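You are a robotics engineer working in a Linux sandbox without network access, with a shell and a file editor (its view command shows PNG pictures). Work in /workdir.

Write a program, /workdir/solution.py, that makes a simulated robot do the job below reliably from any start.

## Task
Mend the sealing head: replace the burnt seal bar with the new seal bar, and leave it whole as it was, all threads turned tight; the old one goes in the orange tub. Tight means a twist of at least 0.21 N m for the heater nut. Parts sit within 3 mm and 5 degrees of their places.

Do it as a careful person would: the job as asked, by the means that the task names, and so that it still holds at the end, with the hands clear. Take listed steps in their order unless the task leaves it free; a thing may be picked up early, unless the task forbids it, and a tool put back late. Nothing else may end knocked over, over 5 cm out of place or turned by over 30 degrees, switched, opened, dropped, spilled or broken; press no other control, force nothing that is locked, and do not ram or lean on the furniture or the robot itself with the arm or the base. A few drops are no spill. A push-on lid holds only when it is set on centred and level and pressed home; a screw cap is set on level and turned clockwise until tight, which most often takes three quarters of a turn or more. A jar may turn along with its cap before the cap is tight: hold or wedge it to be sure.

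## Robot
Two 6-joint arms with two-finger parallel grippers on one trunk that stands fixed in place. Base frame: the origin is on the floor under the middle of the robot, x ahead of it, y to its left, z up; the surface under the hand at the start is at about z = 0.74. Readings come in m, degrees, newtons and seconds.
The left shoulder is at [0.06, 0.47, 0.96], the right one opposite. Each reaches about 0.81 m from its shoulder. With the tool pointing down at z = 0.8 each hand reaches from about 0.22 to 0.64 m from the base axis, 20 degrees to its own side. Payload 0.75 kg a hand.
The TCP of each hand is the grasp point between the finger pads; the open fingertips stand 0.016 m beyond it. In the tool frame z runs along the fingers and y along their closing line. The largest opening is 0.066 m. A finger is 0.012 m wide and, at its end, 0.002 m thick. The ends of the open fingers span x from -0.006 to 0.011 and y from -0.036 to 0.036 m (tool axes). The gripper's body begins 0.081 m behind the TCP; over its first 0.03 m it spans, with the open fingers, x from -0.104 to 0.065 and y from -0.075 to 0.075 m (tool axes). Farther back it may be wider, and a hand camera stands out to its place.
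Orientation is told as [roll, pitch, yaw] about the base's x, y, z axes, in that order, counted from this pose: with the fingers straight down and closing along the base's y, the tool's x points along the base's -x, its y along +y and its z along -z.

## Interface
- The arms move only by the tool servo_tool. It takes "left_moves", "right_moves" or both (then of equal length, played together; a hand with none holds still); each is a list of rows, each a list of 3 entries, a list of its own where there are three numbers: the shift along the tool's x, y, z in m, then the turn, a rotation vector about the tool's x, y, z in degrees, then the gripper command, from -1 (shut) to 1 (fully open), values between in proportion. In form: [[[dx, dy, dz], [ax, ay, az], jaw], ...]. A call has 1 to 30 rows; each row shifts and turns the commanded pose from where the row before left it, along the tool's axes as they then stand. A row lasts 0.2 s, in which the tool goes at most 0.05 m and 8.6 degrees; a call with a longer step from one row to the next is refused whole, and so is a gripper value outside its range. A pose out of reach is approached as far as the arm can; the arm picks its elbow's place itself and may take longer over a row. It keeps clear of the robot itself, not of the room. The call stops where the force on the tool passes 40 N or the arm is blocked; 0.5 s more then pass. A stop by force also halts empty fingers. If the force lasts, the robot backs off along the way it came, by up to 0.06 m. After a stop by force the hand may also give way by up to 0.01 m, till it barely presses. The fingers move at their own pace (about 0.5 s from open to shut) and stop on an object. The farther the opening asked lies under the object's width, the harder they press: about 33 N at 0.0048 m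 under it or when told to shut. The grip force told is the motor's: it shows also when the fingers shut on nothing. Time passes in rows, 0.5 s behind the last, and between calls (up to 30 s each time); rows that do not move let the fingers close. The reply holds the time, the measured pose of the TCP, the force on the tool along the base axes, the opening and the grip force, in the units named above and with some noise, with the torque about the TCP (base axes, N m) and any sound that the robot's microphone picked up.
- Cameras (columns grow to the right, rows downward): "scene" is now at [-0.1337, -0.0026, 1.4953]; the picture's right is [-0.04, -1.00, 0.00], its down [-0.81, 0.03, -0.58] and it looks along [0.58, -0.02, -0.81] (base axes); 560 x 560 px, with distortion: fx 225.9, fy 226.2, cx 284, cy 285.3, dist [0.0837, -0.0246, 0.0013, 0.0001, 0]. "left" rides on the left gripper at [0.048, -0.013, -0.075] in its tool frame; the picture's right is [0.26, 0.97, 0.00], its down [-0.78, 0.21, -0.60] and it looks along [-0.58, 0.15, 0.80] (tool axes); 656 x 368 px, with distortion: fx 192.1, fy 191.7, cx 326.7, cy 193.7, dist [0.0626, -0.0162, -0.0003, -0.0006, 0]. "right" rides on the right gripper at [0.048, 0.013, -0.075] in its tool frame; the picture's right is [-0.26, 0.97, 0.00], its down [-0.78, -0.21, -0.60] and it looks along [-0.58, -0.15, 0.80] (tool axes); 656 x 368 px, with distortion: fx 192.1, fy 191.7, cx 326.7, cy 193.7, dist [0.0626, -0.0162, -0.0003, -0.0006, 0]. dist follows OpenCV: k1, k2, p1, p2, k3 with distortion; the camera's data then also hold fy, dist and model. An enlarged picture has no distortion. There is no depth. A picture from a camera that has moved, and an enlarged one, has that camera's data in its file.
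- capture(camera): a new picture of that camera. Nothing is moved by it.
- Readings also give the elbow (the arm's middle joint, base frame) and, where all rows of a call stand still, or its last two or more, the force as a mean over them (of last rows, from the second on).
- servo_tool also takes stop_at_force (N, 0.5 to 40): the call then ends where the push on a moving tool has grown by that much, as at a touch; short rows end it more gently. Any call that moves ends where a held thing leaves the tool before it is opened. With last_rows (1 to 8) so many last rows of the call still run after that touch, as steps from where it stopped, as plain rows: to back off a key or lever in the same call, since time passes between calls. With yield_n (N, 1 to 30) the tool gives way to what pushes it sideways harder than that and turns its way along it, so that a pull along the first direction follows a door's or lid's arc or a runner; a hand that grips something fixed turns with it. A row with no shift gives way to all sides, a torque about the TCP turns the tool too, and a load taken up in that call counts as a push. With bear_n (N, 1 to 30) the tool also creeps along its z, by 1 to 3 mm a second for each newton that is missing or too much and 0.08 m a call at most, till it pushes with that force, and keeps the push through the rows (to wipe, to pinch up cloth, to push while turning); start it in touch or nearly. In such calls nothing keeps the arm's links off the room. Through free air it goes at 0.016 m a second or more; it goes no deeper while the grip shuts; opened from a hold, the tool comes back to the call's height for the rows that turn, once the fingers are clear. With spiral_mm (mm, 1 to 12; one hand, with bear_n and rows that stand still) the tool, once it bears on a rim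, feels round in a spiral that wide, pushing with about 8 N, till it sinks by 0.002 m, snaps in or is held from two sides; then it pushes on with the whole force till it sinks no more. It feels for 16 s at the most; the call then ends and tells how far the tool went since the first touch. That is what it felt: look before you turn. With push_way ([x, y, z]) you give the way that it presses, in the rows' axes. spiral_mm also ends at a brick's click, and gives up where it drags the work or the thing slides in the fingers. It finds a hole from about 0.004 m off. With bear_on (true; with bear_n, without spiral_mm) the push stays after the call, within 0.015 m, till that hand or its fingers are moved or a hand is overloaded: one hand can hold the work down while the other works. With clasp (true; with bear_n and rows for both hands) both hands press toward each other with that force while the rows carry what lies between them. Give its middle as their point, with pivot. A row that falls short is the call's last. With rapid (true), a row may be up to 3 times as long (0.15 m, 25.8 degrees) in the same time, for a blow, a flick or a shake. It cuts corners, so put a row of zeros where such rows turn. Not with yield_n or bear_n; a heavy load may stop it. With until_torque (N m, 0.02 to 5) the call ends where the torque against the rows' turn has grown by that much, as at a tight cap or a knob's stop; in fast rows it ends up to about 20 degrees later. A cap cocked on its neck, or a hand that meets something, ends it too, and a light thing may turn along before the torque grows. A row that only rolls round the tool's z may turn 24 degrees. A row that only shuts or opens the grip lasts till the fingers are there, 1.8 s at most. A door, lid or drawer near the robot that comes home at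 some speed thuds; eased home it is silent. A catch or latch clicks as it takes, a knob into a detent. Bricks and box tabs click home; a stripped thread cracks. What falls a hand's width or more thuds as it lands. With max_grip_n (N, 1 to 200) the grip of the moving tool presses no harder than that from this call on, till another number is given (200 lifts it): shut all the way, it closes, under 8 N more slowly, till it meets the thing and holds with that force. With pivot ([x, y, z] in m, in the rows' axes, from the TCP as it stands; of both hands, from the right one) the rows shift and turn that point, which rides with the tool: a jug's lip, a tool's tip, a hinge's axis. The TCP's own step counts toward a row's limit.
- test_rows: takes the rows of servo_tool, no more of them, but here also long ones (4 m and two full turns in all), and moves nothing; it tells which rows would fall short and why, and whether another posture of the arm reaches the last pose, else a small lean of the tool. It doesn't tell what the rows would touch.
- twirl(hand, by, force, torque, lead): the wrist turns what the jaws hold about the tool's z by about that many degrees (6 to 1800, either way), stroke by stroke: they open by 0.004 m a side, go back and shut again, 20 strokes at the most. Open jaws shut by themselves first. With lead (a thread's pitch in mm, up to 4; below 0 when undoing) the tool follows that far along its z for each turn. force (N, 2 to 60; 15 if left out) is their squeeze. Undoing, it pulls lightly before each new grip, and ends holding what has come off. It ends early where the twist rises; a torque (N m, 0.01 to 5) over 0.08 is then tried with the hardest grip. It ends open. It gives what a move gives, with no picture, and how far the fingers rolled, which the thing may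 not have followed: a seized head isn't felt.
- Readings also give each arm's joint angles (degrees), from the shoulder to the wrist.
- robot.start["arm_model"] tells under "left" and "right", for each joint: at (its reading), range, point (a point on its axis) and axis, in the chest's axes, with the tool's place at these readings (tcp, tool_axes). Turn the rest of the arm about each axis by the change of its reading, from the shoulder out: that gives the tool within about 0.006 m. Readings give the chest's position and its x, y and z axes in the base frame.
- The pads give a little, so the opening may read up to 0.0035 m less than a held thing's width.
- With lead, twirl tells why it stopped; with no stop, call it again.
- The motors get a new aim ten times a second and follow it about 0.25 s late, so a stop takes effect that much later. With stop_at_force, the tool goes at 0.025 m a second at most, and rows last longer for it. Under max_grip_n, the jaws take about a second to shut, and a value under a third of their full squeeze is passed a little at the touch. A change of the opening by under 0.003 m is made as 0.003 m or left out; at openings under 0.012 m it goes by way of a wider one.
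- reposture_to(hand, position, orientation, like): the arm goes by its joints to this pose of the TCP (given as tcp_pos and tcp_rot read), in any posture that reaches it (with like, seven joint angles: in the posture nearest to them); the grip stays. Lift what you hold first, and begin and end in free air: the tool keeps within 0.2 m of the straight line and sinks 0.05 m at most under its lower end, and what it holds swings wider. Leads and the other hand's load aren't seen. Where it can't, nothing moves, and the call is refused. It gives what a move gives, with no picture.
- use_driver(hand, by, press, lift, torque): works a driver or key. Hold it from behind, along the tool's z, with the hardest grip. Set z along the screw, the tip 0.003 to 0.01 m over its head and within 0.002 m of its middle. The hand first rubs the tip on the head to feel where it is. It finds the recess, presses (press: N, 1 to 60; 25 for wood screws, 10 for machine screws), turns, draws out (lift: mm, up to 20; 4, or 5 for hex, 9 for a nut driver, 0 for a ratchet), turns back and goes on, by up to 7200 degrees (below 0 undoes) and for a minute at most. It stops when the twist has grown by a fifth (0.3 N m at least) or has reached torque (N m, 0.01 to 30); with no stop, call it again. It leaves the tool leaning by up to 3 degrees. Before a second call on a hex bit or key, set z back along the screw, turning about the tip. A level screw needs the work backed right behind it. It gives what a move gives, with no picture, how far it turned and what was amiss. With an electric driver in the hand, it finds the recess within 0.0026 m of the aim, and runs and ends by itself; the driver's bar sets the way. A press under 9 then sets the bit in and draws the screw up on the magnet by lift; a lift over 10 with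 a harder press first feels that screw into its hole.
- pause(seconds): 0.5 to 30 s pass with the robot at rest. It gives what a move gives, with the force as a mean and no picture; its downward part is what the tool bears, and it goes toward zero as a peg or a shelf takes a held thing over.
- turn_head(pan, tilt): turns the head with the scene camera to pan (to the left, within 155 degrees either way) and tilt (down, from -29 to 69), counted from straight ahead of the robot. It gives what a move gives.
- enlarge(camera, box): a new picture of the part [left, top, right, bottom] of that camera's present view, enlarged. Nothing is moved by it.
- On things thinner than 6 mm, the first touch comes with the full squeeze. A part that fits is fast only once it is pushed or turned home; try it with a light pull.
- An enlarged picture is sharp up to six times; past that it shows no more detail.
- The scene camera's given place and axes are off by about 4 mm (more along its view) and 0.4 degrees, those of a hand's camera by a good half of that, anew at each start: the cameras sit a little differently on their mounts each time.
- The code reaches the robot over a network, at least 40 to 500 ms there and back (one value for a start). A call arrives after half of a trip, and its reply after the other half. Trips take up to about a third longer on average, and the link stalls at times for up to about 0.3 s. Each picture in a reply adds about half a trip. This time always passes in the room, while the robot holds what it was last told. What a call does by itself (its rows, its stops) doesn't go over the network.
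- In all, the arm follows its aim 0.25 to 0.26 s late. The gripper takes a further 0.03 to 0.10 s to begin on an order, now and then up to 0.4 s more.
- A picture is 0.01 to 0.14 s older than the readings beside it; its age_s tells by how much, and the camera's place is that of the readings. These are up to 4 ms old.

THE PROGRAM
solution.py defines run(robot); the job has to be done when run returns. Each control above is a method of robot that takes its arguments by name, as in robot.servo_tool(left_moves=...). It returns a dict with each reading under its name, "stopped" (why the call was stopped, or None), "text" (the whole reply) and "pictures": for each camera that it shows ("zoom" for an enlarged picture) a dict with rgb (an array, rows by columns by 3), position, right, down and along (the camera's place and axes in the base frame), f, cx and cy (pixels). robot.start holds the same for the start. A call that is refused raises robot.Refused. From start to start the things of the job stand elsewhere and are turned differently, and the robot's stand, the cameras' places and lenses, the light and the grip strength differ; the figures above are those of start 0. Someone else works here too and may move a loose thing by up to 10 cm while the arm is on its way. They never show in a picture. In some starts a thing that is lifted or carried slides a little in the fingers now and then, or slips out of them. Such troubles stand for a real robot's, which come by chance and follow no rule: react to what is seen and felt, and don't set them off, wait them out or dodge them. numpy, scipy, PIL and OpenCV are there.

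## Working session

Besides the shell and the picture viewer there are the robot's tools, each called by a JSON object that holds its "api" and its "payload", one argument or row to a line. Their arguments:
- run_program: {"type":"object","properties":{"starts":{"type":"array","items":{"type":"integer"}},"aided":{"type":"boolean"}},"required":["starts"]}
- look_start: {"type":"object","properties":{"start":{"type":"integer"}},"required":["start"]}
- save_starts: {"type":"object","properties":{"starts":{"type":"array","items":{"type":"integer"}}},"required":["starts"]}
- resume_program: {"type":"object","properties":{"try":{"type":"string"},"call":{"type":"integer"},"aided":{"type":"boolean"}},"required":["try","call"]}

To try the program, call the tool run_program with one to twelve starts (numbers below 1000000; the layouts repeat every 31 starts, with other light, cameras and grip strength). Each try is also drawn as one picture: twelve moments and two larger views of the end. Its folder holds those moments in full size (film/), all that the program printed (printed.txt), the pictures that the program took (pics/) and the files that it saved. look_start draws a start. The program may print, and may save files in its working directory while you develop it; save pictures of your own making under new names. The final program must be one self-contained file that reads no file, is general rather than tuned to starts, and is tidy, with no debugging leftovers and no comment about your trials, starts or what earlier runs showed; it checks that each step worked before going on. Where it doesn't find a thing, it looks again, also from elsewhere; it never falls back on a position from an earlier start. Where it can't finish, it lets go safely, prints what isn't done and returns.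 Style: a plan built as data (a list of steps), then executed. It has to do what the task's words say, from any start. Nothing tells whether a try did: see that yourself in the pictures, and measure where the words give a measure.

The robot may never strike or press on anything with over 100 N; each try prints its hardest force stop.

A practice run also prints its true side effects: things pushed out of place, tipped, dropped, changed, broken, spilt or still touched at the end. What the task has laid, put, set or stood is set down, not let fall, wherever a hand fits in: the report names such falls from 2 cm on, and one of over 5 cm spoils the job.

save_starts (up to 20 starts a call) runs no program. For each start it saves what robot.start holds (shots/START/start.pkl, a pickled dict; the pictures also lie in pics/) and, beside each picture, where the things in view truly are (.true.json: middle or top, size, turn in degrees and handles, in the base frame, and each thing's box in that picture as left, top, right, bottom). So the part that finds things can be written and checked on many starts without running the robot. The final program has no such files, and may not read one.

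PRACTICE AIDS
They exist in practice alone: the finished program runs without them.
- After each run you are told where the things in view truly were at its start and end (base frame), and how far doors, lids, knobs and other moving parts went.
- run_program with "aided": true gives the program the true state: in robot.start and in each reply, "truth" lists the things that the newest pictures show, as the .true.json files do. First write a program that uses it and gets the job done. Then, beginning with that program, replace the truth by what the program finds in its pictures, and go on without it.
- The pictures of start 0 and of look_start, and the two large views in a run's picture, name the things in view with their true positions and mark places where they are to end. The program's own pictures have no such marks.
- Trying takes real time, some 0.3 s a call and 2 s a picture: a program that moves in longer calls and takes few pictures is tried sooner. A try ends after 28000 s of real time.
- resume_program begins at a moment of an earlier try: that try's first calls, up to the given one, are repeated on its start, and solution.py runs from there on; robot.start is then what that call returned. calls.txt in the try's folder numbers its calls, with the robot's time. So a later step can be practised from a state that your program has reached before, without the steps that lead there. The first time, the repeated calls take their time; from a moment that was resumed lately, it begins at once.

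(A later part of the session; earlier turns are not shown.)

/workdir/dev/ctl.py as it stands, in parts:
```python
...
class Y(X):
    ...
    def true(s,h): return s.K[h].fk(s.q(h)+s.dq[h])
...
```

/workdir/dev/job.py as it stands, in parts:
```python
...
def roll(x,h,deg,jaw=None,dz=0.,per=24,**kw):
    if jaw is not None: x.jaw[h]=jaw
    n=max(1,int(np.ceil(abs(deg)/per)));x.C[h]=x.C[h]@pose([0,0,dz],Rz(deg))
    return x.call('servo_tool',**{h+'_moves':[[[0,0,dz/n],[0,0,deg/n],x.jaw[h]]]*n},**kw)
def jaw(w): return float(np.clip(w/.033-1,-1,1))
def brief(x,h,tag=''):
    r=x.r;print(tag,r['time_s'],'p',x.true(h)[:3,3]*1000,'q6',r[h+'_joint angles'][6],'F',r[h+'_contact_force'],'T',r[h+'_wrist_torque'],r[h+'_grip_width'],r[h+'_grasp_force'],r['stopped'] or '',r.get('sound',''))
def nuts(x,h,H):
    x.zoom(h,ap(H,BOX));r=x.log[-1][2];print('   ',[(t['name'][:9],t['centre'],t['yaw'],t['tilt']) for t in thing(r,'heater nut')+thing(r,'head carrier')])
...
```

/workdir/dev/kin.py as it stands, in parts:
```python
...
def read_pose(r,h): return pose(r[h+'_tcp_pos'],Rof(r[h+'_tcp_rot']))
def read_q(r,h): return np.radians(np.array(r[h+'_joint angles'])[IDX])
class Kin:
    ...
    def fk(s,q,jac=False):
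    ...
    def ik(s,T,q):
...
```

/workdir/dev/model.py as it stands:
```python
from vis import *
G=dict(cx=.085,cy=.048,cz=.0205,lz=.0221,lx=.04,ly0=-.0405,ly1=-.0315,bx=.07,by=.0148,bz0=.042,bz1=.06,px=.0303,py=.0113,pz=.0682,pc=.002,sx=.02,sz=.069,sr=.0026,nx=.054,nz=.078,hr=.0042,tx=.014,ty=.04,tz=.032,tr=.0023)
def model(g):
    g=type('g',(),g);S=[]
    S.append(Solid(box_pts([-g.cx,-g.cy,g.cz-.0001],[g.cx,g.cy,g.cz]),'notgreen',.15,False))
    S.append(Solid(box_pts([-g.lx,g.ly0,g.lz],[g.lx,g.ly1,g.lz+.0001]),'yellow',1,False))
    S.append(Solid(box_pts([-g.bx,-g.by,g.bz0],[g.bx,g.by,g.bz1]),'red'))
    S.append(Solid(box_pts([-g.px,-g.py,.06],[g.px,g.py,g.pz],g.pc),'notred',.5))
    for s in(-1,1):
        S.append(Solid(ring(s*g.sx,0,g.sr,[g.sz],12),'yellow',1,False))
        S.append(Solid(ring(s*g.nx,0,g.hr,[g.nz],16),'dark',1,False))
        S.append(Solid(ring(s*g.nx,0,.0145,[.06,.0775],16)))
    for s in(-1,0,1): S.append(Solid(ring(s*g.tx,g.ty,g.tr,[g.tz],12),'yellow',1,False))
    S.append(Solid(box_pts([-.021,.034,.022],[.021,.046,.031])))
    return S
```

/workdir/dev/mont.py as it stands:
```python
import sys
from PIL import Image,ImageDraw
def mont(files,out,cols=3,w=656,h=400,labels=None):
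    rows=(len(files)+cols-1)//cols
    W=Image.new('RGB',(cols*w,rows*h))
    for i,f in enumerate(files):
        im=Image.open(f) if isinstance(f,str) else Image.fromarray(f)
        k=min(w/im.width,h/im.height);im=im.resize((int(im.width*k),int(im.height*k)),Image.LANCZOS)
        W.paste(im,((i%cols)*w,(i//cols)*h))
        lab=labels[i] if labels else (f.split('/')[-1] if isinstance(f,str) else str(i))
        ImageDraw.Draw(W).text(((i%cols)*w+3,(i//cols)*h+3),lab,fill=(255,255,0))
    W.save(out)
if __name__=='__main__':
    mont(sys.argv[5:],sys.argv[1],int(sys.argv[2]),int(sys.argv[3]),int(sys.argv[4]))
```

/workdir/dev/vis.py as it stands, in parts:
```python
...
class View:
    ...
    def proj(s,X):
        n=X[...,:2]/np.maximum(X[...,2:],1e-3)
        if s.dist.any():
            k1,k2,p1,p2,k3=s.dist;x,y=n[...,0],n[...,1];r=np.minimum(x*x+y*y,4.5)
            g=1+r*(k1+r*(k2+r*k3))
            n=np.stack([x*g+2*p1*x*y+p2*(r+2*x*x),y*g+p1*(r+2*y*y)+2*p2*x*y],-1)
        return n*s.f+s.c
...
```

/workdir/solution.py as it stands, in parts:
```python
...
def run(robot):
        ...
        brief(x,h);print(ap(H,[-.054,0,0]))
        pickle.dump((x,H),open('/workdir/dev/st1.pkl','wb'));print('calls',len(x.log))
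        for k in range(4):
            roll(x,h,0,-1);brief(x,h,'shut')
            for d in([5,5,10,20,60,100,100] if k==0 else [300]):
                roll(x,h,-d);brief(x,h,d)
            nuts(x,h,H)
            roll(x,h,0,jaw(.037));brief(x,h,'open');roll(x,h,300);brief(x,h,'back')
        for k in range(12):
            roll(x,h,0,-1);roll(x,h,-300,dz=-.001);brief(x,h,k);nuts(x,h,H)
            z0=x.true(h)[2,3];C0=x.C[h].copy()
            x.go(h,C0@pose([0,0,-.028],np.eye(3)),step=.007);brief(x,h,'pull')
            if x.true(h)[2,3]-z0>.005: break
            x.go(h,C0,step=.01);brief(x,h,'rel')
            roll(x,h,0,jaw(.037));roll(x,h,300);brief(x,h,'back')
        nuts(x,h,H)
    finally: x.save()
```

{"api": "resume_program", "payload": {
  "try": "009_start0",
  "call": 41,
  "aided": true
}}

```text
start 0: the program ran to its end; ended at 109 s after 19 calls; force stops 0; side effects: w sealer nut0 is still touched; picture: runs/011_start0/film.png
truly, at the start (base frame, m): head carrier middle [0.444, 0.085, 0.778], turned -135.0 degrees; new seal bar middle [0.374, 0.334, 0.758], turned -7.0 degrees; heater block middle [0.444, 0.085, 0.795], turned -135.0 degrees; heater nut middle [0.482, 0.123, 0.809], turned -135.0 degrees; heater nut middle [0.405, 0.047, 0.809], turned -135.0 degrees; burnt seal bar middle [0.444, 0.085, 0.772], turned -135.0 degrees; orange tub top [0.469, -0.193, 0.743], turned -61.0 degrees; orange tub middle [0.469, -0.193, 0.757], turned -61.0 degrees; repair kit board middle [0.397, 0.381, 0.744], turned -83.0 degrees; leaflet middle [0.72, 0.081, 0.873], turned -84.0 degrees
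truly, at the end (base frame, m): head carrier middle [0.442, 0.09, 0.781], turned -132.0 degrees; new seal bar middle [0.374, 0.334, 0.758], turned -7.0 degrees; heater block middle [0.441, 0.09, 0.798], turned -132.0 degrees; heater nut middle [0.477, 0.129, 0.82], turned -118.0 degrees; heater nut middle [0.405, 0.049, 0.81], turned -132.0 degrees; burnt seal bar middle [0.442, 0.091, 0.775], turned -132.0 degrees; orange tub top [0.469, -0.193, 0.743], turned -61.0 degrees; leaflet middle [0.72, 0.081, 0.873], turned -84.0 degrees; repair kit board middle [0.397, 0.381, 0.744], turned -83.0 degrees; orange tub middle [0.469, -0.193, 0.757], turned -61.0 degrees; air filter middle [0.71, 0.46, 0.747], turned 96.0 degrees
back 71.9 p [483.97 122.68 822.15] q6 -145.6 F [-5.3, 5.3, 0.7] T [-0.04, -0.01, 0.01] 0.0373 0.0  
0 77.5 p [484.86 123.87 823.03] q6 153.4 F [-0.9, 1.2, 4.8] T [0.1, -0.12, -0.05] 0.0281 33.0  
    [('heater nu', [0.482, 0.123, 0.814], -79.0, 0), ('heater nu', [0.405, 0.047, 0.809], -135.0, 0), ('head carr', [0.444, 0.085, 0.778], -135.0, 0)]
pull 79.9 p [479.09 127.66 825.3 ] q6 153.8 F [-9.6, 8.6, -18.8] T [0.05, -0.44, 0.01] 0.0281 32.8  
rel 81.4 p [481.65 127.27 822.55] q6 153.8 F [-4.4, 3.0, 14.6] T [0.29, 0.21, -0.01] 0.0281 32.5  
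back 86.3 p [481.6  120.85 821.  ] q6 -143.8 F [-1.3, 1.8, -1.3] T [-0.09, 0.1, 0.27] 0.0403 9.8  
1 91.4 p [485.73 131.71 821.31] q6 153.2 F [-3.7, 6.6, 10.8] T [-0.05, 0.01, -0.08] 0.0284 32.4  
    [('heater nu', [0.484, 0.128, 0.814], 16.0, 0), ('heater nu', [0.408, 0.051, 0.809], -135.0, 0), ('head carr', [0.446, 0.089, 0.778], -135.0, 0)]
pull 93.8 p [481.42 133.48 823.21] q6 154.1 F [-4.2, 8.0, -18.6] T [-0.06, -0.31, 0.0] 0.0284 33.1  
rel 95.4 p [484.39 131.88 821.76] q6 154.2 F [-0.1, 5.0, 12.3] T [0.23, 0.22, 0.01] 0.0284 33.4  
back 100.4 p [483.73 124.96 819.91] q6 -145.3 F [-2.0, 3.3, -0.1] T [-0.03, -0.1, 0.0] 0.0376 1.0  
2 105.3 p [486.09 128.57 820.46] q6 153.4 F [2.4, 0.8, 5.1] T [-0.12, 0.09, -0.01] 0.0284 33.3  
    [('heater nu', [0.483, 0.128, 0.815], -119.0, 0), ('heater nu', [0.408, 0.05, 0.809], -134.0, 0), ('head carr', [0.445, 0.089, 0.778], -134.0, 0)]
pull 107.7 p [479.96 129.85 826.26] q6 154.2 F [-6.8, 7.6, -17.9] T [-0.02, -0.35, 0.0] 0.0284 32.5  
    [('heater nu', [0.477, 0.129, 0.82], -118.0, 2), ('heater nu', [0.405, 0.049, 0.81], -132.0, 2), ('head carr', [0.442, 0.09, 0.781], -132.0, 2)]
```

```bash
cd /workdir; python3 - <<'E'
s=open('/workdir/solution.py').read()
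a=s.index("        for k in range(12):");b=s.index("    finally:")
s=s[:a]+"""        for k in range(14):
            roll(x,h,0,-1);roll(x,h,-300,dz=-.001);brief(x,h,k);nuts(x,h,H)
            roll(x,h,0,jaw(.037));roll(x,h,300)
"""+s[b:]
open('/workdir/solution.py','w').write(s)
E
```

```text
(no output)
```

{"api": "resume_program", "payload": {
  "try": "009_start0",
  "call": 41,
  "aided": true
}}

```text
start 0: the program ran to its end; ended at 221 s after 70 calls; force stops 0; side effects: none; picture: runs/012_start0/film.png
truly, at the start (base frame, m): head carrier middle [0.444, 0.085, 0.778], turned -135.0 degrees; new seal bar middle [0.374, 0.334, 0.758], turned -7.0 degrees; heater block middle [0.444, 0.085, 0.795], turned -135.0 degrees; heater nut middle [0.482, 0.123, 0.809], turned -135.0 degrees; heater nut middle [0.405, 0.047, 0.809], turned -135.0 degrees; burnt seal bar middle [0.444, 0.085, 0.772], turned -135.0 degrees; orange tub top [0.469, -0.193, 0.743], turned -61.0 degrees; orange tub middle [0.469, -0.193, 0.757], turned -61.0 degrees; repair kit board middle [0.397, 0.381, 0.744], turned -83.0 degrees; leaflet middle [0.72, 0.081, 0.873], turned -84.0 degrees
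truly, at the end (base frame, m): head carrier middle [0.444, 0.085, 0.778], turned -135.0 degrees; new seal bar middle [0.374, 0.334, 0.758], turned -7.0 degrees; heater block middle [0.443, 0.085, 0.795], turned -135.0 degrees; heater nut middle [0.482, 0.123, 0.816], turned -149.0 degrees; heater nut middle [0.405, 0.047, 0.809], turned -135.0 degrees; burnt seal bar middle [0.444, 0.085, 0.772], turned -135.0 degrees; orange tub top [0.469, -0.193, 0.743], turned -61.0 degrees; leaflet middle [0.72, 0.081, 0.873], turned -84.0 degrees; repair kit board middle [0.397, 0.381, 0.744], turned -83.0 degrees; orange tub middle [0.469, -0.193, 0.757], turned -61.0 degrees; air filter middle [0.71, 0.46, 0.747], turned 96.0 degrees
0)]
4 119.9 p [484.04 124.85 821.72] q6 153.8 F [-1.9, 2.9, -0.6] T [-0.1, -0.13, 0.0] 0.0267 33.1  
    [('heater nu', [0.482, 0.122, 0.818], 37.0, 2), ('heater nu', [0.405, 0.047, 0.809], -135.0, 0), ('head carr', [0.444, 0.085, 0.778], -135.0, 0)]
5 130.2 p [484.34 124.55 822.62] q6 153.5 F [3.6, -1.7, 3.8] T [-0.15, -0.12, 0.04] 0.0284 32.5  
    [('heater nu', [0.482, 0.122, 0.817], -24.0, 2), ('heater nu', [0.405, 0.047, 0.809], -135.0, 0), ('head carr', [0.444, 0.085, 0.778], -135.0, 0)]
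6 140.7 p [484.02 125.03 823.51] q6 153.2 F [-2.1, 3.2, -0.3] T [-0.05, -0.16, -0.01] 0.0281 32.8  
    [('heater nu', [0.482, 0.122, 0.817], -85.0, 1), ('heater nu', [0.405, 0.047, 0.809], -135.0, 0), ('head carr', [0.444, 0.085, 0.778], -135.0, 0)]
7 151.4 p [483.93 124.71 824.22] q6 153.1 F [-0.5, 2.2, -0.5] T [-0.05, -0.19, -0.03] 0.0284 33.2  
    [('heater nu', [0.482, 0.122, 0.817], -146.0, 3), ('heater nu', [0.405, 0.047, 0.809], -135.0, 0), ('head carr', [0.444, 0.085, 0.778], -135.0, 0)]
8 161.8 p [484.31 125.5  826.1 ] q6 153.2 F [2.7, -0.8, -0.4] T [-0.01, -0.11, -0.03] 0.0284 32.8  
    [('heater nu', [0.482, 0.123, 0.818], 153.0, 1), ('heater nu', [0.405, 0.047, 0.809], -135.0, 0), ('head carr', [0.444, 0.085, 0.778], -135.0, 0)]
9 172.3 p [484.1  125.1  826.99] q6 153.5 F [-0.7, 2.4, 0.5] T [-0.05, -0.16, -0.05] 0.0281 33.5  
    [('heater nu', [0.482, 0.122, 0.817], 93.0, 3), ('heater nu', [0.405, 0.047, 0.809], -135.0, 0), ('head carr', [0.444, 0.085, 0.778], -135.0, 0)]
10 182.8 p [484.2  124.7  828.39] q6 153.4 F [0.4, 0.9, -0.9] T [0.0, -0.1, -0.03] 0.0284 33.1  
    [('heater nu', [0.482, 0.123, 0.818], 33.0, 1), ('heater nu', [0.405, 0.047, 0.809], -135.0, 0), ('head carr', [0.444, 0.085, 0.778], -135.0, 0)]
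11 193.4 p [484.51 124.5  829.4 ] q6 153.3 F [6.6, -2.8, 2.7] T [0.18, 0.08, -0.01] 0.0284 33.0  
    [('heater nu', [0.482, 0.123, 0.817], -28.0, 1), ('heater nu', [0.405, 0.047, 0.809], -135.0, 0), ('head carr', [0.444, 0.085, 0.778], -135.0, 0)]
12 204.0 p [484.19 124.69 830.18] q6 153.3 F [3.4, -0.8, 0.3] T [0.09, 0.02, -0.02] 0.0281 33.0  
    [('heater nu', [0.482, 0.122, 0.817], -88.0, 3), ('heater nu', [0.405, 0.047, 0.809], -135.0, 0), ('head carr', [0.444, 0.085, 0.778], -135.0, 0)]
13 214.4 p [484.49 124.5  831.47] q6 153.3 F [3.2, -1.5, -0.8] T [-0.03, -0.07, 0.01] 0.0284 32.9  
    [('heater nu', [0.482, 0.123, 0.817], -149.0, 1), ('heater nu', [0.405, 0.047, 0.809], -135.0, 0), ('head carr', [0.444, 0.085, 0.778], -135.0, 0)]
```

```bash
cd /workdir; R=runs/012_start0; head -10 $R/printed.txt | cut -c1-150; ls $R/pics | grep png; python3 - <<'E'
import pickle,cv2,numpy as np
L=pickle.load(open('/workdir/runs/012_start0/log.pkl','rb'))
Z=[r['pictures']['zoom']['rgb'] for n,k,r,_,_ in L if n=='enlarge']
print(len(Z),[ (i,r.get('sound')) for i,(n,k,r,_,_) in enumerate(L) if r.get('sound')], set().union(*[set(r) for n,k,r,_,_ in L]))
cv2.imwrite('/workdir/dev/a.png',np.vstack([np.hstack([cv2.resize(Z[i],(656,373)) for i in row]) for row in((4,5),(10,13),(14,-1))])[...,::-1])
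E
```

```text
back 71.9 p [483.97 122.68 822.15] q6 -145.6 F [-5.3, 5.3, 0.7] T [-0.04, -0.01, 0.01] 0.0373 0.0  
0 77.5 p [484.86 123.87 823.03] q6 153.4 F [-0.9, 1.2, 4.8] T [0.1, -0.12, -0.05] 0.0281 33.0  
    [('heater nu', [0.482, 0.123, 0.814], -79.0, 0), ('heater nu', [0.405, 0.047, 0.809], -135.0, 0), ('head carr', [0.444, 0.085, 0.778], -135.0, 0)]
1 88.0 p [484.86 123.69 822.03] q6 153.4 F [-3.9, 4.3, 0.9] T [-0.2, -0.15, -0.05] 0.0281 32.8  
    [('heater nu', [0.482, 0.123, 0.815], -140.0, 0), ('heater nu', [0.405, 0.047, 0.809], -135.0, 0), ('head carr', [0.444, 0.085, 0.778], -135.0, 0)
2 98.6 p [484.76 124.64 822.64] q6 153.2 F [-0.4, 1.9, 7.4] T [-0.17, -0.25, -0.05] 0.0284 33.4  
    [('heater nu', [0.482, 0.123, 0.816], 159.0, 0), ('heater nu', [0.405, 0.047, 0.809], -135.0, 0), ('head carr', [0.444, 0.085, 0.778], -135.0, 0)]
3 109.2 p [484.56 123.77 822.13] q6 153.3 F [5.5, -4.4, 4.2] T [-0.04, -0.07, -0.03] 0.0281 33.3  
    [('heater nu', [0.482, 0.122, 0.817], 97.0, 1), ('heater nu', [0.405, 0.047, 0.809], -135.0, 0), ('head carr', [0.444, 0.085, 0.778], -135.0, 0)]
4 119.9 p [484.04 124.85 821.72] q6 153.8 F [-1.9, 2.9, -0.6] T [-0.1, -0.13, 0.0] 0.0267 33.1  
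058_zoom.png
065_zoom.png
071_zoom.png
078_zoom.png
085_zoom.png
091_zoom.png
097_zoom.png
103_zoom.png
109_zoom.png
115_zoom.png
121_zoom.png
127_zoom.png
133_zoom.png
139_zoom.png
23 [] {'right_tcp_pos', 'stopped', '2.02 times; it has an f, cx and cy of its own', 'truth', 'left_tcp_rot', 'left_grasp_force', 'chest axes', '1.96 times; it has an f, cx and cy of its own', '1.73 times; it has an f, cx and cy of its own', '1.87 times; it has an f, cx and cy of its own', 'left_wrist_torque', "left joints allow a turn about the tool's z of", 'left_grip_width', 'head pan, tilt', '1.77 times; it has an f, cx and cy of its own', 'right_grip_width', 'left_elbow', '1.39 times; it has an f, cx and cy of its own', 'right_mean force', '1.75 times; it has an f, cx and cy of its own', '1.74 times; it has an f, cx and cy of its own', '3.06 times; it has an f, cx and cy of its own', '1.72 times; it has an f, cx and cy of its own', 'right_tcp_rot', "right joints allow a turn about the tool's z of", 'pictures', 'right_joint angles', 'time_s', 'left_joint angles', '1.84 times; it has an f, cx and cy of its own', 'left_tcp_pos', 'chest position', '1.85 times; it has an f, cx and cy of its own', '1.80 times; it has an f, cx and cy of its own', 'right_grasp_force', 'right_wrist_torque', 'right_contact_force', 'left_contact_force', 'text', 'right_elbow', 'left_mean force', '1.57 times; it has an f, cx and cy of its own', '1.82 times; it has an f, cx and cy of its own'}
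```

View /workdir/dev/a.png

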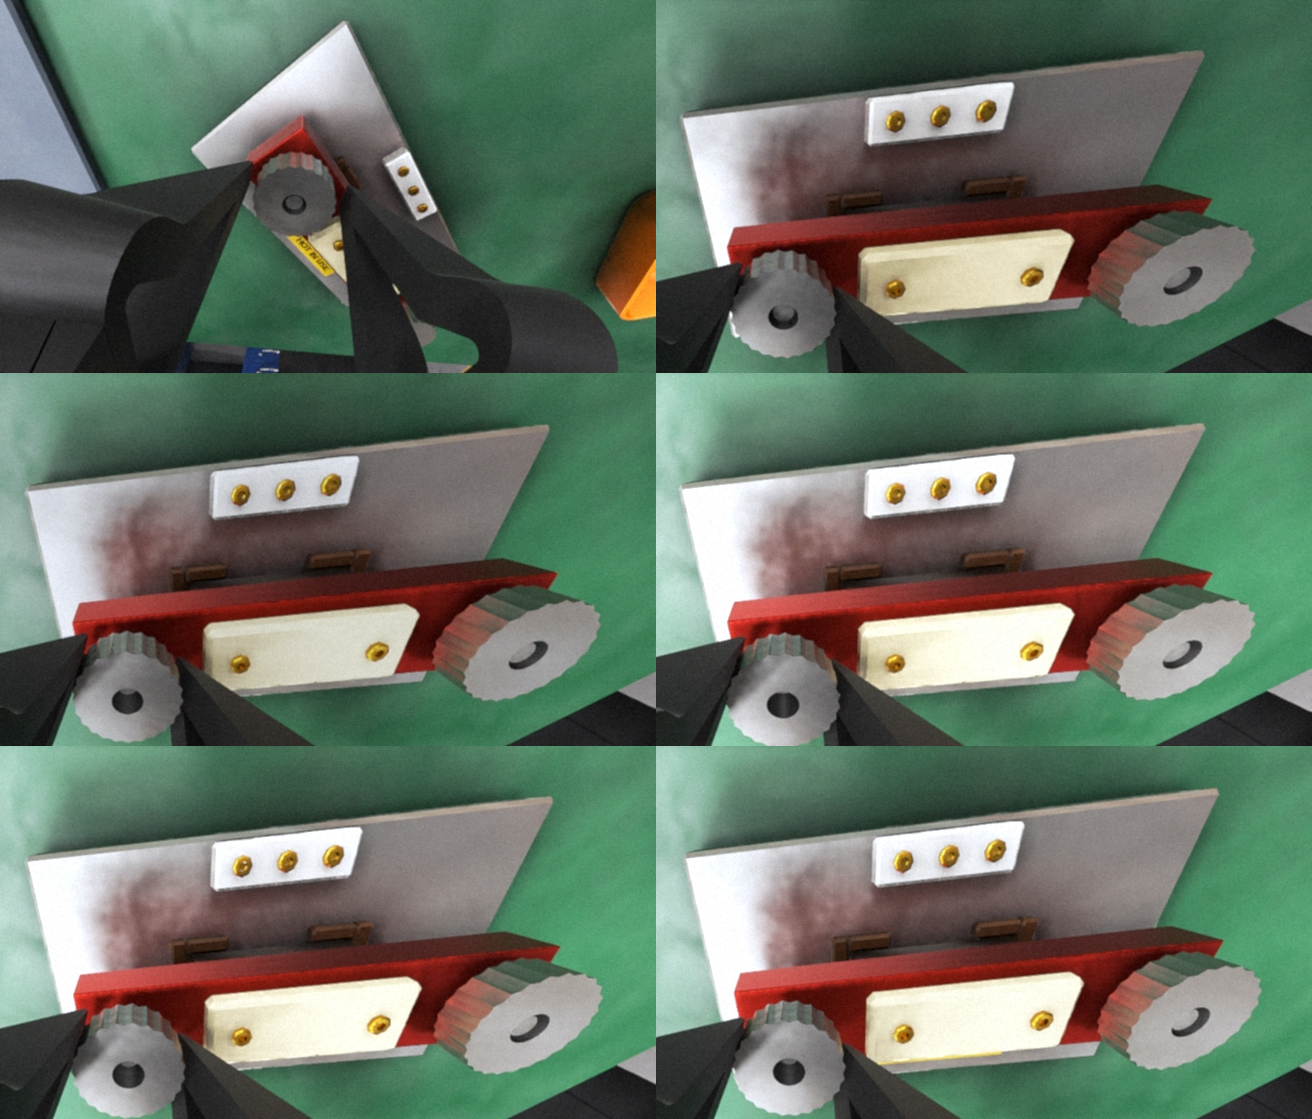

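```bash
cd /workdir; cat > dev/t13.py <<'E'
import sys;sys.path.insert(0,'/workdir/dev')
from exp import *
s=pickle.load(open('shots/0/start.pkl','rb'))
L=pickle.load(open('runs/007_start0/log.pkl','rb'))
K=Kin(s,'left');h='left'
A=[];Tq=[];Q=[];E=[]
for n,kw,r,C,_ in L:
    T=read_pose(r,h);q=K.ik(T,read_q(r,h));qc=K.ik(C[h],q);_,J=K.fk(q,True)
    A.append(np.degrees(qc-q));Tq.append(-J.T@np.r_[r[h+'_contact_force'],r[h+'_wrist_torque']]);Q.append(np.degrees(q))
A,Tq,Q=map(np.array,(A,Tq,Q))
print(len(A))
for a,b in((1,51),(51,95),(95,len(A))):
  for j in range(6):
    c=np.polyfit(Tq[a:b,j],A[a:b,j],1);print(j,c.round(3),np.std(A[a:b,j]-np.polyval(c,Tq[a:b,j])).round(3),Tq[a:b,j].min().round(2),Tq[a:b,j].max().round(2))
for i in range(1,45): print(i,A[i,[1,2,4]],Tq[i,[1,2,4]],(Q[i]-Q[i-1])[[1,2,4]],np.array(L[i][1]['left_moves'][0][0])*1000,len(L[i][1]['left_moves']))
E
python3 dev/t13.py
```

```text
155
0 [0.02 0.04] 0.093 -0.56 0.54
1 [-0.18 -0.97] 1.136 -2.17 1.67
2 [0.11 0.52] 0.372 -3.31 3.56
3 [0.74 0.01] 0.19 -0.19 0.2
4 [-0.04 -0.36] 0.32 -2.45 2.68
5 [2.94 0.03] 0.19 -0.05 0.05
0 [ 0.23 -0.03] 0.13 -0.35 0.47
1 [ 0.69 -0.17] 0.883 -1.52 1.14
2 [0.19 0.24] 0.213 -2.61 2.53
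3 [ 0.46 -0.08] 0.192 -0.14 0.29
4 [-0.1  -0.12] 0.318 -1.28 1.54
5 [-2.39  0.05] 0.289 -0.05 0.07
0 [ 0.12 -0.03] 0.108 -0.93 0.76
1 [ 0.06 -2.36] 1.348 -2.48 2.29
2 [-0.11  2.48] 1.53 -3.05 3.12
3 [ 0.08 -0.02] 0.134 -0.36 0.28
4 [ 0.03 -1.27] 0.792 -2.72 3.55
5 [0.73 0.02] 0.167 -0.06 0.06
1 [ 0.51 -0.35 -0.06] [-1.15 -3.12 -2.29] [ 37.95 -33.77  -4.76] [-16.21 -12.59  17.3 ] 8
2 [ 0.37  0.04 -0.23] [-1.1  -3.07 -2.35] [ 0.66 -0.73  0.17] [-0.85  0.08  3.11] 1
3 [0.31 0.18 0.01] [1.21 0.71 0.01] [ 0.06  0.18 -0.24] [ 1.33 -0.63  1.66] 1
4 [ 0.28 -0.12 -0.08] [-1.36 -3.14 -2.2 ] [ 0.03 -0.14  0.63] [ 0.01 -0.3  -2.27] 1
5 [ 0.09  0.37 -0.69] [-0.9  -3.04 -2.43] [ 0.19 -0.56  0.26] [-1.4   1.71 -0.41] 1
6 [-2.03  0.04 -0.03] [0.24 2.78 2.39] [-0.93  2.76 -2.47] [  1.01   3.18 -16.58] 1
7 [-2.   -0.3   0.39] [-0.33  1.68  1.87] [-0.95  0.01  0.34] [  0.24   1.57 -10.39] 1
8 [-1.89 -0.18 -0.08] [-2.17 -1.36 -0.06] [-0.1  -0.39  0.71] [-0.59 -2.42 -1.39] 1
9 [-1.92  0.5  -0.28] [0.75 3.18 2.5 ] [ 0.02 -0.06 -0.54] [ 0.09 -0.53  3.22] 1
10 [-1.95  0.55 -0.35] [-0.54  1.34  1.61] [ 0.03  0.28 -0.02] [1.3  1.3  1.68] 1
11 [-1.8   0.67 -0.47] [0.7  2.83 2.17] [-0.16  1.41 -1.84] [-0.44 -4.78  7.93] 1
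12 [ 0.4  -0.03  0.17] [-0.96 -2.89 -2.11] [ 0.46 -0.67  0.63] [ 2.19 -2.63 18.03] 1
13 [-0.13  0.86 -0.65] [-1.34 -3.12 -2.14] [ 0.53 -0.25  0.22] [0.99 2.12 3.25] 1
14 [-0.1  -0.42  0.24] [-1.54 -2.56 -1.52] [-0.03 -0.08  0.49] [-1.27  0.13 -6.98] 1
15 [-0.16  0.19 -0.47] [-1.15 -2.64 -1.79] [ 0.06 -0.95  0.79] [-1.3  -0.75 -1.76] 1
16 [-0.16  0.89 -0.69] [1.29 0.93 0.11] [ 0.   -0.03 -0.38] [ 0.91 -0.07  3.46] 1
17 [-0.2   1.15 -0.92] [1.22 1.22 0.41] [0.03 0.25 0.03] [ 1.55 -0.14  2.61] 1
18 [-1.9   1.37 -1.26] [0.41 2.31 1.87] [ 0.01  0.82 -0.71] [ -1.18   0.07 -10.7 ] 1
19 [ 0.48 -0.06 -0.02] [-1.22 -3.31 -2.44] [ 0.97 -2.75  2.62] [-0.38 -0.99 10.24] 1
20 [ 0.28  0.55 -0.56] [1.06 1.   0.29] [ 0.2   0.49 -0.39] [ 1.33 -1.75  5.68] 1
21 [ 0.21  0.09 -0.14] [-1.05 -2.66 -1.91] [ 0.07 -0.68  0.52] [-1.56  0.15 -5.91] 1
22 [ 0.12  0.49 -0.42] [-1.23 -3.31 -2.45] [ 0.09 -0.41  0.29] [ 0.18  2.16 -0.01] 1
23 [ 0.01  1.05 -0.82] [ 0.63 -0.52 -0.88] [ 0.12 -0.2   0.18] [ 0.62 -1.41  1.82] 1
24 [-0.02  0.97 -0.53] [1.01 1.02 0.37] [ 0.03  0.25 -0.28] [ 0.71 -0.4   0.91] 1
25 [-0.07  0.31 -0.16] [-1.49 -3.14 -2.15] [ 0.04 -0.41  0.39] [-1.86 -0.3  -5.54] 1
26 [-0.02  0.83 -0.22] [1.67 1.1  0.2 ] [-0.05  0.07  0.06] [2.64 1.73 3.05] 1
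27 [-2.43  0.94 -0.34] [0.74 2.96 2.36] [-0.05  1.79 -1.43] [  0.79   5.97 -13.41] 1
28 [-2.28  0.58 -0.04] [0.04 1.72 1.65] [-1.15  0.47  0.17] [ 1.15  1.57 -8.89] 1
29 [-2.27  0.37 -0.71] [-1.54 -0.6   0.13] [-0.01 -0.34  0.04] [-4.49  0.49 -2.87] 1
30 [-2.3   0.91 -0.52] [1.21 3.56 2.68] [ 0.04 -0.01 -0.49] [ 1.07 -1.97  2.7 ] 1
31 [-2.25  0.99 -0.51] [-0.74  0.94  1.39] [-0.05  0.15  0.7 ] [3.54 0.75 1.14] 1
32 [-2.1   0.84 -0.59] [0.87 3.04 2.34] [-0.16  0.3  -0.46] [-1.15  0.11  0.84] 1
33 [-2.14  1.01 -0.64] [0.64 2.85 2.28] [ 0.04 -0.03 -0.32] [-0.66  0.06  0.75] 1
34 [-2.14  0.96 -0.52] [0.09 2.36 2.13] [-0.01  0.15 -0.12] [ 0.22 -1.63  0.46] 1
35 [ 0.48 -0.1  -0.12] [-1.09 -3.15 -2.42] [ 1.16 -1.25  0.12] [-3.54 -5.21 24.11] 1
36 [ 0.22  0.17 -0.38] [-0.37 -1.52 -1.38] [ 0.26 -0.26 -0.3 ] [-2.06 -0.97 -0.  ] 1
37 [ 0.14  0.15 -0.03] [-1.05 -3.04 -2.3 ] [ 0.08 -0.27  0.4 ] [ 1.34 -0.13 -1.51] 1
38 [0.11 0.07 0.18] [-0.55 -1.7  -1.27] [ 0.03 -0.06  0.13] [ 0.69  1.26 -0.73] 1
39 [-0.    0.59 -0.43] [-1.33 -3.23 -2.33] [ 0.11 -0.62  0.88] [ 0.6   0.58 -0.47] 1
40 [-0.07  1.07 -0.62] [1.4  1.14 0.26] [ 0.07 -0.07 -0.22] [ 0.33 -0.04  2.11] 1
41 [-0.08  1.11 -0.56] [1.19 1.06 0.29] [ 0.01  0.22 -0.13] [ 0.82 -0.99  1.34] 1
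42 [-0.08  1.06 -0.53] [-0.77 -1.98 -1.39] [-0.    0.05  0.39] [ 1.6   1.52 -0.02] 1
43 [-2.58  0.83 -0.39] [0.64 3.09 2.51] [-0.66  2.21 -1.29] [  0.96  -2.21 -19.72] 1
44 [-2.49  0.23 -0.14] [-1.68 -0.14  0.83] [-1.08 -0.21 -0.01] [ -3.92  -1.69 -13.61] 1
```

```bash
cd /workdir; cat > dev/lay.py <<'E'
import json,numpy as np
def truth(i):
    d={}
    for c in('scene','left','right'):
        for t in json.load(open(f'/workdir/shots/{i}/pics/000_{c}.true.json'))['things']:
            if 'centre' in t: d.setdefault(t['name'],t)
    return d
if __name__=='__main__':
  import pickle
  for i in range(31):
    d=truth(i);s=pickle.load(open(f'/workdir/shots/{i}/start.pkl','rb'))
    S={h:np.array(s['arm_model'][h]['point'][1])[:2]+s['chest position'][:2] for h in('left','right')}
    D=lambda p,h:np.linalg.norm(np.array(p[:2])-S[h])
    c=d['head carrier'];a=np.radians(c['yaw']);n=[np.array(c['centre'][:2])+k*.054*np.array([np.cos(a),np.sin(a)]) for k in(-1,1)]
    b=d.get('new seal bar');t=d.get('orange tub');l=d.get('leaflet');k=d.get('repair kit board')
    f=lambda t:'%5.2f %5.2f %4d'%(*t['centre'][:2],t['yaw']) if t else '-'
    print('%2d'%i,'H',f(c),'L %.2f %.2f R %.2f %.2f'%(*[D(p,h) for h in S for p in n],),'| bar',f(b),b and 'z%.3f t%d L%.2f R%.2f'%(b['centre'][2],b['tilt'],D(b['centre'],'left'),D(b['centre'],'right')),'| tub',f(t),t and 'R%.2f'%D(t['centre'],'right'),'| lf',f(l),'| kit',f(k),S['left'].round(3))
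E
python3 dev/lay.py
```

```text
 0 H  0.44  0.09 -135 L 0.55 0.55 R 0.73 0.62 | bar  0.37  0.33   -7 z0.758 t0 L0.34 R0.86 | tub  0.47 -0.19  -61 R0.49 | lf  0.72  0.08  -84 | kit  0.40  0.38  -83 [0.06 0.47]
 1 H  0.40  0.03  -50 L 0.50 0.61 R 0.62 0.59 | bar  0.34  0.33  146 z0.754 t26 L0.31 R0.85 | tub  0.46 -0.21  -94 R0.48 | lf - | kit - [0.06 0.47]
 2 H  0.50  0.13  -20 L 0.51 0.61 R 0.73 0.76 | bar  0.43  0.38   81 z0.758 t0 L0.38 R0.93 | tub  0.45 -0.19 -102 R0.48 | lf - | kit  0.46  0.42 -100 [0.06 0.47]
 3 H  0.38  0.09  -38 L 0.44 0.55 R 0.65 0.64 | bar  0.40  0.29 -113 z0.758 t0 L0.38 R0.83 | tub  0.39 -0.21  -94 R0.42 | lf  0.70  0.06  -78 | kit  0.37  0.39  -95 [0.06 0.47]
 4 H  0.38  0.04 -114 L 0.51 0.56 R 0.65 0.55 | bar  0.29  0.31   39 z0.758 t0 L0.28 R0.81 | tub  0.40 -0.24  -87 R0.41 | lf  0.68  0.05  -95 | kit  0.41  0.38  -87 [0.06 0.47]
 5 H  0.33 -0.09 -105 L 0.59 0.67 R 0.52 0.42 | bar  0.46  0.20  -35 z0.758 t0 L0.48 R0.78 | tub  0.34 -0.30 -101 R0.33 | lf  0.69  0.06  -90 | kit  0.37  0.33  -86 [0.06 0.47]
 6 H  0.45 -0.09 -100 L 0.64 0.72 R 0.59 0.50 | bar  0.31  0.14 -101 z0.756 t11 L0.42 R0.66 | tub  0.41 -0.32  -66 R0.38 | lf  0.72  0.00  -98 | kit  0.40  0.29  -90 [0.06 0.47]
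 7 H  0.39 -0.02  -82 L 0.54 0.64 R 0.60 0.52 | bar  0.47  0.21   62 z0.758 t0 L0.49 R0.79 | tub  0.45 -0.34  -96 R0.41 | lf - | kit  0.49  0.30  -86 [0.06 0.47]
 8 H  0.35 -0.04  -70 L 0.54 0.64 R 0.55 0.49 | bar  0.36  0.27  -49 z0.758 t0 L0.36 R0.80 | tub  0.42 -0.30  -55 R0.40 | lf  0.72 -0.03  -88 | kit  0.43  0.27  -85 [0.06 0.47]
 9 H  0.41 -0.07  -40 L 0.59 0.69 R 0.54 0.54 | bar  0.45  0.12   24 z0.750 t0 L0.52 R0.71 | tub  0.35 -0.32  -67 R0.33 | lf - | kit  0.34  0.31  -88 [0.06 0.47]
10 H  0.48  0.06  -90 L 0.55 0.63 R 0.72 0.64 | bar  0.34  0.37 -130 z0.758 t0 L0.30 R0.89 | tub  0.48 -0.23  -99 R0.48 | lf - | kit  0.44  0.38  -95 [0.06 0.47]
11 H  0.52  0.13  -53 L 0.52 0.62 R 0.77 0.74 | bar  0.38  0.20   60 z0.750 t0 L0.42 R0.74 | tub  0.45 -0.23 -113 R0.46 | lf - | kit  0.46  0.39  -93 [0.06 0.47]
12 H  0.47  0.07  -70 L 0.52 0.62 R 0.71 0.65 | bar  0.33  0.23  -39 z0.750 t0 L0.36 R0.75 | tub  0.47 -0.24 -108 R0.47 | lf - | kit  0.51  0.33  -90 [0.06 0.47]
13 H  0.38 -0.02  -96 L 0.54 0.63 R 0.60 0.50 | bar  0.48  0.22    2 z0.758 t0 L0.49 R0.80 | tub  0.41 -0.32  -94 R0.39 | lf - | kit  0.44  0.28  -80 [0.06 0.47]
14 H  0.44 -0.10 -121 L 0.66 0.71 R 0.58 0.48 | bar  0.44  0.16  -51 z0.758 t0 L0.49 R0.74 | tub  0.39 -0.32 -116 R0.36 | lf  0.66  0.00  -86 | kit  0.40  0.28  -91 [0.06 0.47]
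15 H  0.34 -0.02  -90 L 0.52 0.62 R 0.58 0.49 | bar  0.33  0.24   30 z0.758 t0 L0.36 R0.76 | tub  0.43 -0.29  -56 R0.41 | lf - | kit  0.43  0.32  -88 [0.06 0.47]
16 H  0.45  0.04  -59 L 0.52 0.63 R 0.67 0.63 | bar  0.31  0.20  144 z0.750 t0 L0.37 R0.71 | tub  0.39 -0.22 -114 R0.42 | lf - | kit  0.44  0.45  -82 [0.06 0.47]
17 H  0.35 -0.09  -57 L 0.57 0.68 R 0.50 0.46 | bar  0.54  0.02  175 z0.750 t0 L0.66 R0.68 | tub  0.47 -0.32 -111 R0.44 | lf  0.74 -0.03  -97 | kit  0.41  0.25  -87 [0.06 0.47]
18 H  0.43 -0.08 -122 L 0.64 0.68 R 0.60 0.49 | bar  0.31  0.22 -110 z0.758 t0 L0.35 R0.73 | tub  0.42 -0.32  -62 R0.39 | lf  0.74 -0.06  -75 | kit  0.43  0.28  -98 [0.06 0.47]
19 H  0.40 -0.08  -72 L 0.60 0.70 R 0.54 0.49 | bar  0.52  0.10    4 z0.750 t0 L0.59 R0.73 | tub  0.39 -0.33  -68 R0.36 | lf  0.69 -0.05  -94 | kit  0.39  0.29  -93 [0.06 0.47]
20 H  0.33  0.10 -113 L 0.44 0.49 R 0.68 0.58 | bar  0.34  0.30  -87 z0.758 t0 L0.32 R0.82 | tub  0.36 -0.22  -90 R0.39 | lf  0.67  0.09  -91 | kit  0.37  0.39  -96 [0.06 0.47]
21 H  0.38 -0.12 -158 L 0.68 0.67 R 0.52 0.43 | bar  0.30  0.24   43 z0.758 t0 L0.33 R0.75 | tub  0.44 -0.32  -80 R0.41 | lf  0.72 -0.04  -98 | kit  0.41  0.29  -92 [0.06 0.47]
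22 H  0.47  0.11 -101 L 0.52 0.57 R 0.76 0.67 | bar  0.32  0.45 -143 z0.758 t0 L0.26 R0.96 | tub  0.41 -0.16  -72 R0.47 | lf - | kit  0.38  0.42  -94 [0.06 0.47]
23 H  0.43 -0.12  -83 L 0.65 0.75 R 0.54 0.48 | bar  0.46  0.20   10 z0.758 t0 L0.48 R0.78 | tub  0.47 -0.31  -94 R0.44 | lf - | kit  0.50  0.30  -96 [0.06 0.47]
24 H  0.36 -0.06 -116 L 0.58 0.64 R 0.56 0.46 | bar  0.42  0.20   20 z0.758 t0 L0.45 R0.77 | tub  0.36 -0.30  -83 R0.35 | lf  0.69  0.00  -92 | kit  0.39  0.28 -101 [0.06 0.47]
25 H  0.42 -0.08  -77 L 0.61 0.71 R 0.56 0.50 | bar  0.36  0.18 -144 z0.757 t15 L0.41 R0.72 | tub  0.47 -0.28  -80 R0.45 | lf - | kit  0.50  0.30  -92 [0.06 0.47]
26 H  0.38 -0.00 -115 L 0.54 0.60 R 0.62 0.51 | bar  0.50  0.11  114 z0.750 t0 L0.57 R0.73 | tub  0.34 -0.25  -64 R0.36 | lf  0.68  0.03  -82 | kit  0.39  0.34  -91 [0.06 0.47]
27 H  0.45  0.06  -71 L 0.52 0.61 R 0.69 0.63 | bar  0.62  0.10 -148 z0.750 t0 L0.67 R0.80 | tub  0.51 -0.22 -106 R0.52 | lf - | kit - [0.06 0.47]
28 H  0.52 -0.12 -128 L 0.74 0.77 R 0.62 0.52 | bar  0.56  0.13   34 z0.750 t0 L0.61 R0.78 | tub  0.45 -0.33  -90 R0.42 | lf  0.74 -0.01  -90 | kit  0.47  0.30  -80 [0.06 0.47]
29 H  0.46  0.08 -156 L 0.58 0.54 R 0.73 0.63 | bar  0.61  0.18   37 z0.756 t13 L0.62 R0.85 | tub  0.53 -0.28  -91 R0.50 | lf - | kit - [0.06 0.47]
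30 H  0.40 -0.11 -115 L 0.64 0.70 R 0.55 0.45 | bar  0.43  0.09 -101 z0.750 t0 L0.53 R0.67 | tub  0.38 -0.30  -90 R0.36 | lf  0.67 -0.04  -73 | kit  0.36  0.29  -92 [0.06 0.47]
```

```bash
cd /workdir; cat > dev/t14.py <<'E'
import sys;sys.path.insert(0,'/workdir/dev')
from job import *
from mont import mont
from lay import truth
ims=[]
for i in map(int,sys.argv[1:]):
    s=pickle.load(open(f'shots/{i}/start.pkl','rb'));v=View(s['pictures']['scene'])
    res=.0025;xs=np.arange(.9,.1,-res);ys=np.arange(.65,-.65,-res);Y_,X_=np.meshgrid(ys,xs)
    uv=v.proj(ap(inv(v.T),np.stack([X_,Y_,X_*0+.74],-1))).astype(np.float32);im=cv2.remap(v.rgb,uv[...,0],uv[...,1],cv2.INTER_CUBIC)
    px=lambda p:(int((.65-p[1])/res),int((.9-p[0])/res))
    for y in(.47,-.47):
        for r in(.56,.67): cv2.circle(im,px((.06,y)),int(r/res),(255,255,255) if r<.6 else (255,0,255),1)
    for x in np.arange(.2,.9,.1): cv2.putText(im,'%.1f'%x,px((x,.65)),0,.35,(255,255,0));cv2.line(im,px((x,.65)),px((x,.58)),(255,255,0))
    cv2.putText(im,str(i),(250,15),0,.5,(255,255,0));ims.append(im)
mont(ims,'dev/a.png',3,520,320)
E
python3 dev/t14.py 1 2 5 8 10 15 17 20 21 27 28 29
```

```text
(no output)
```

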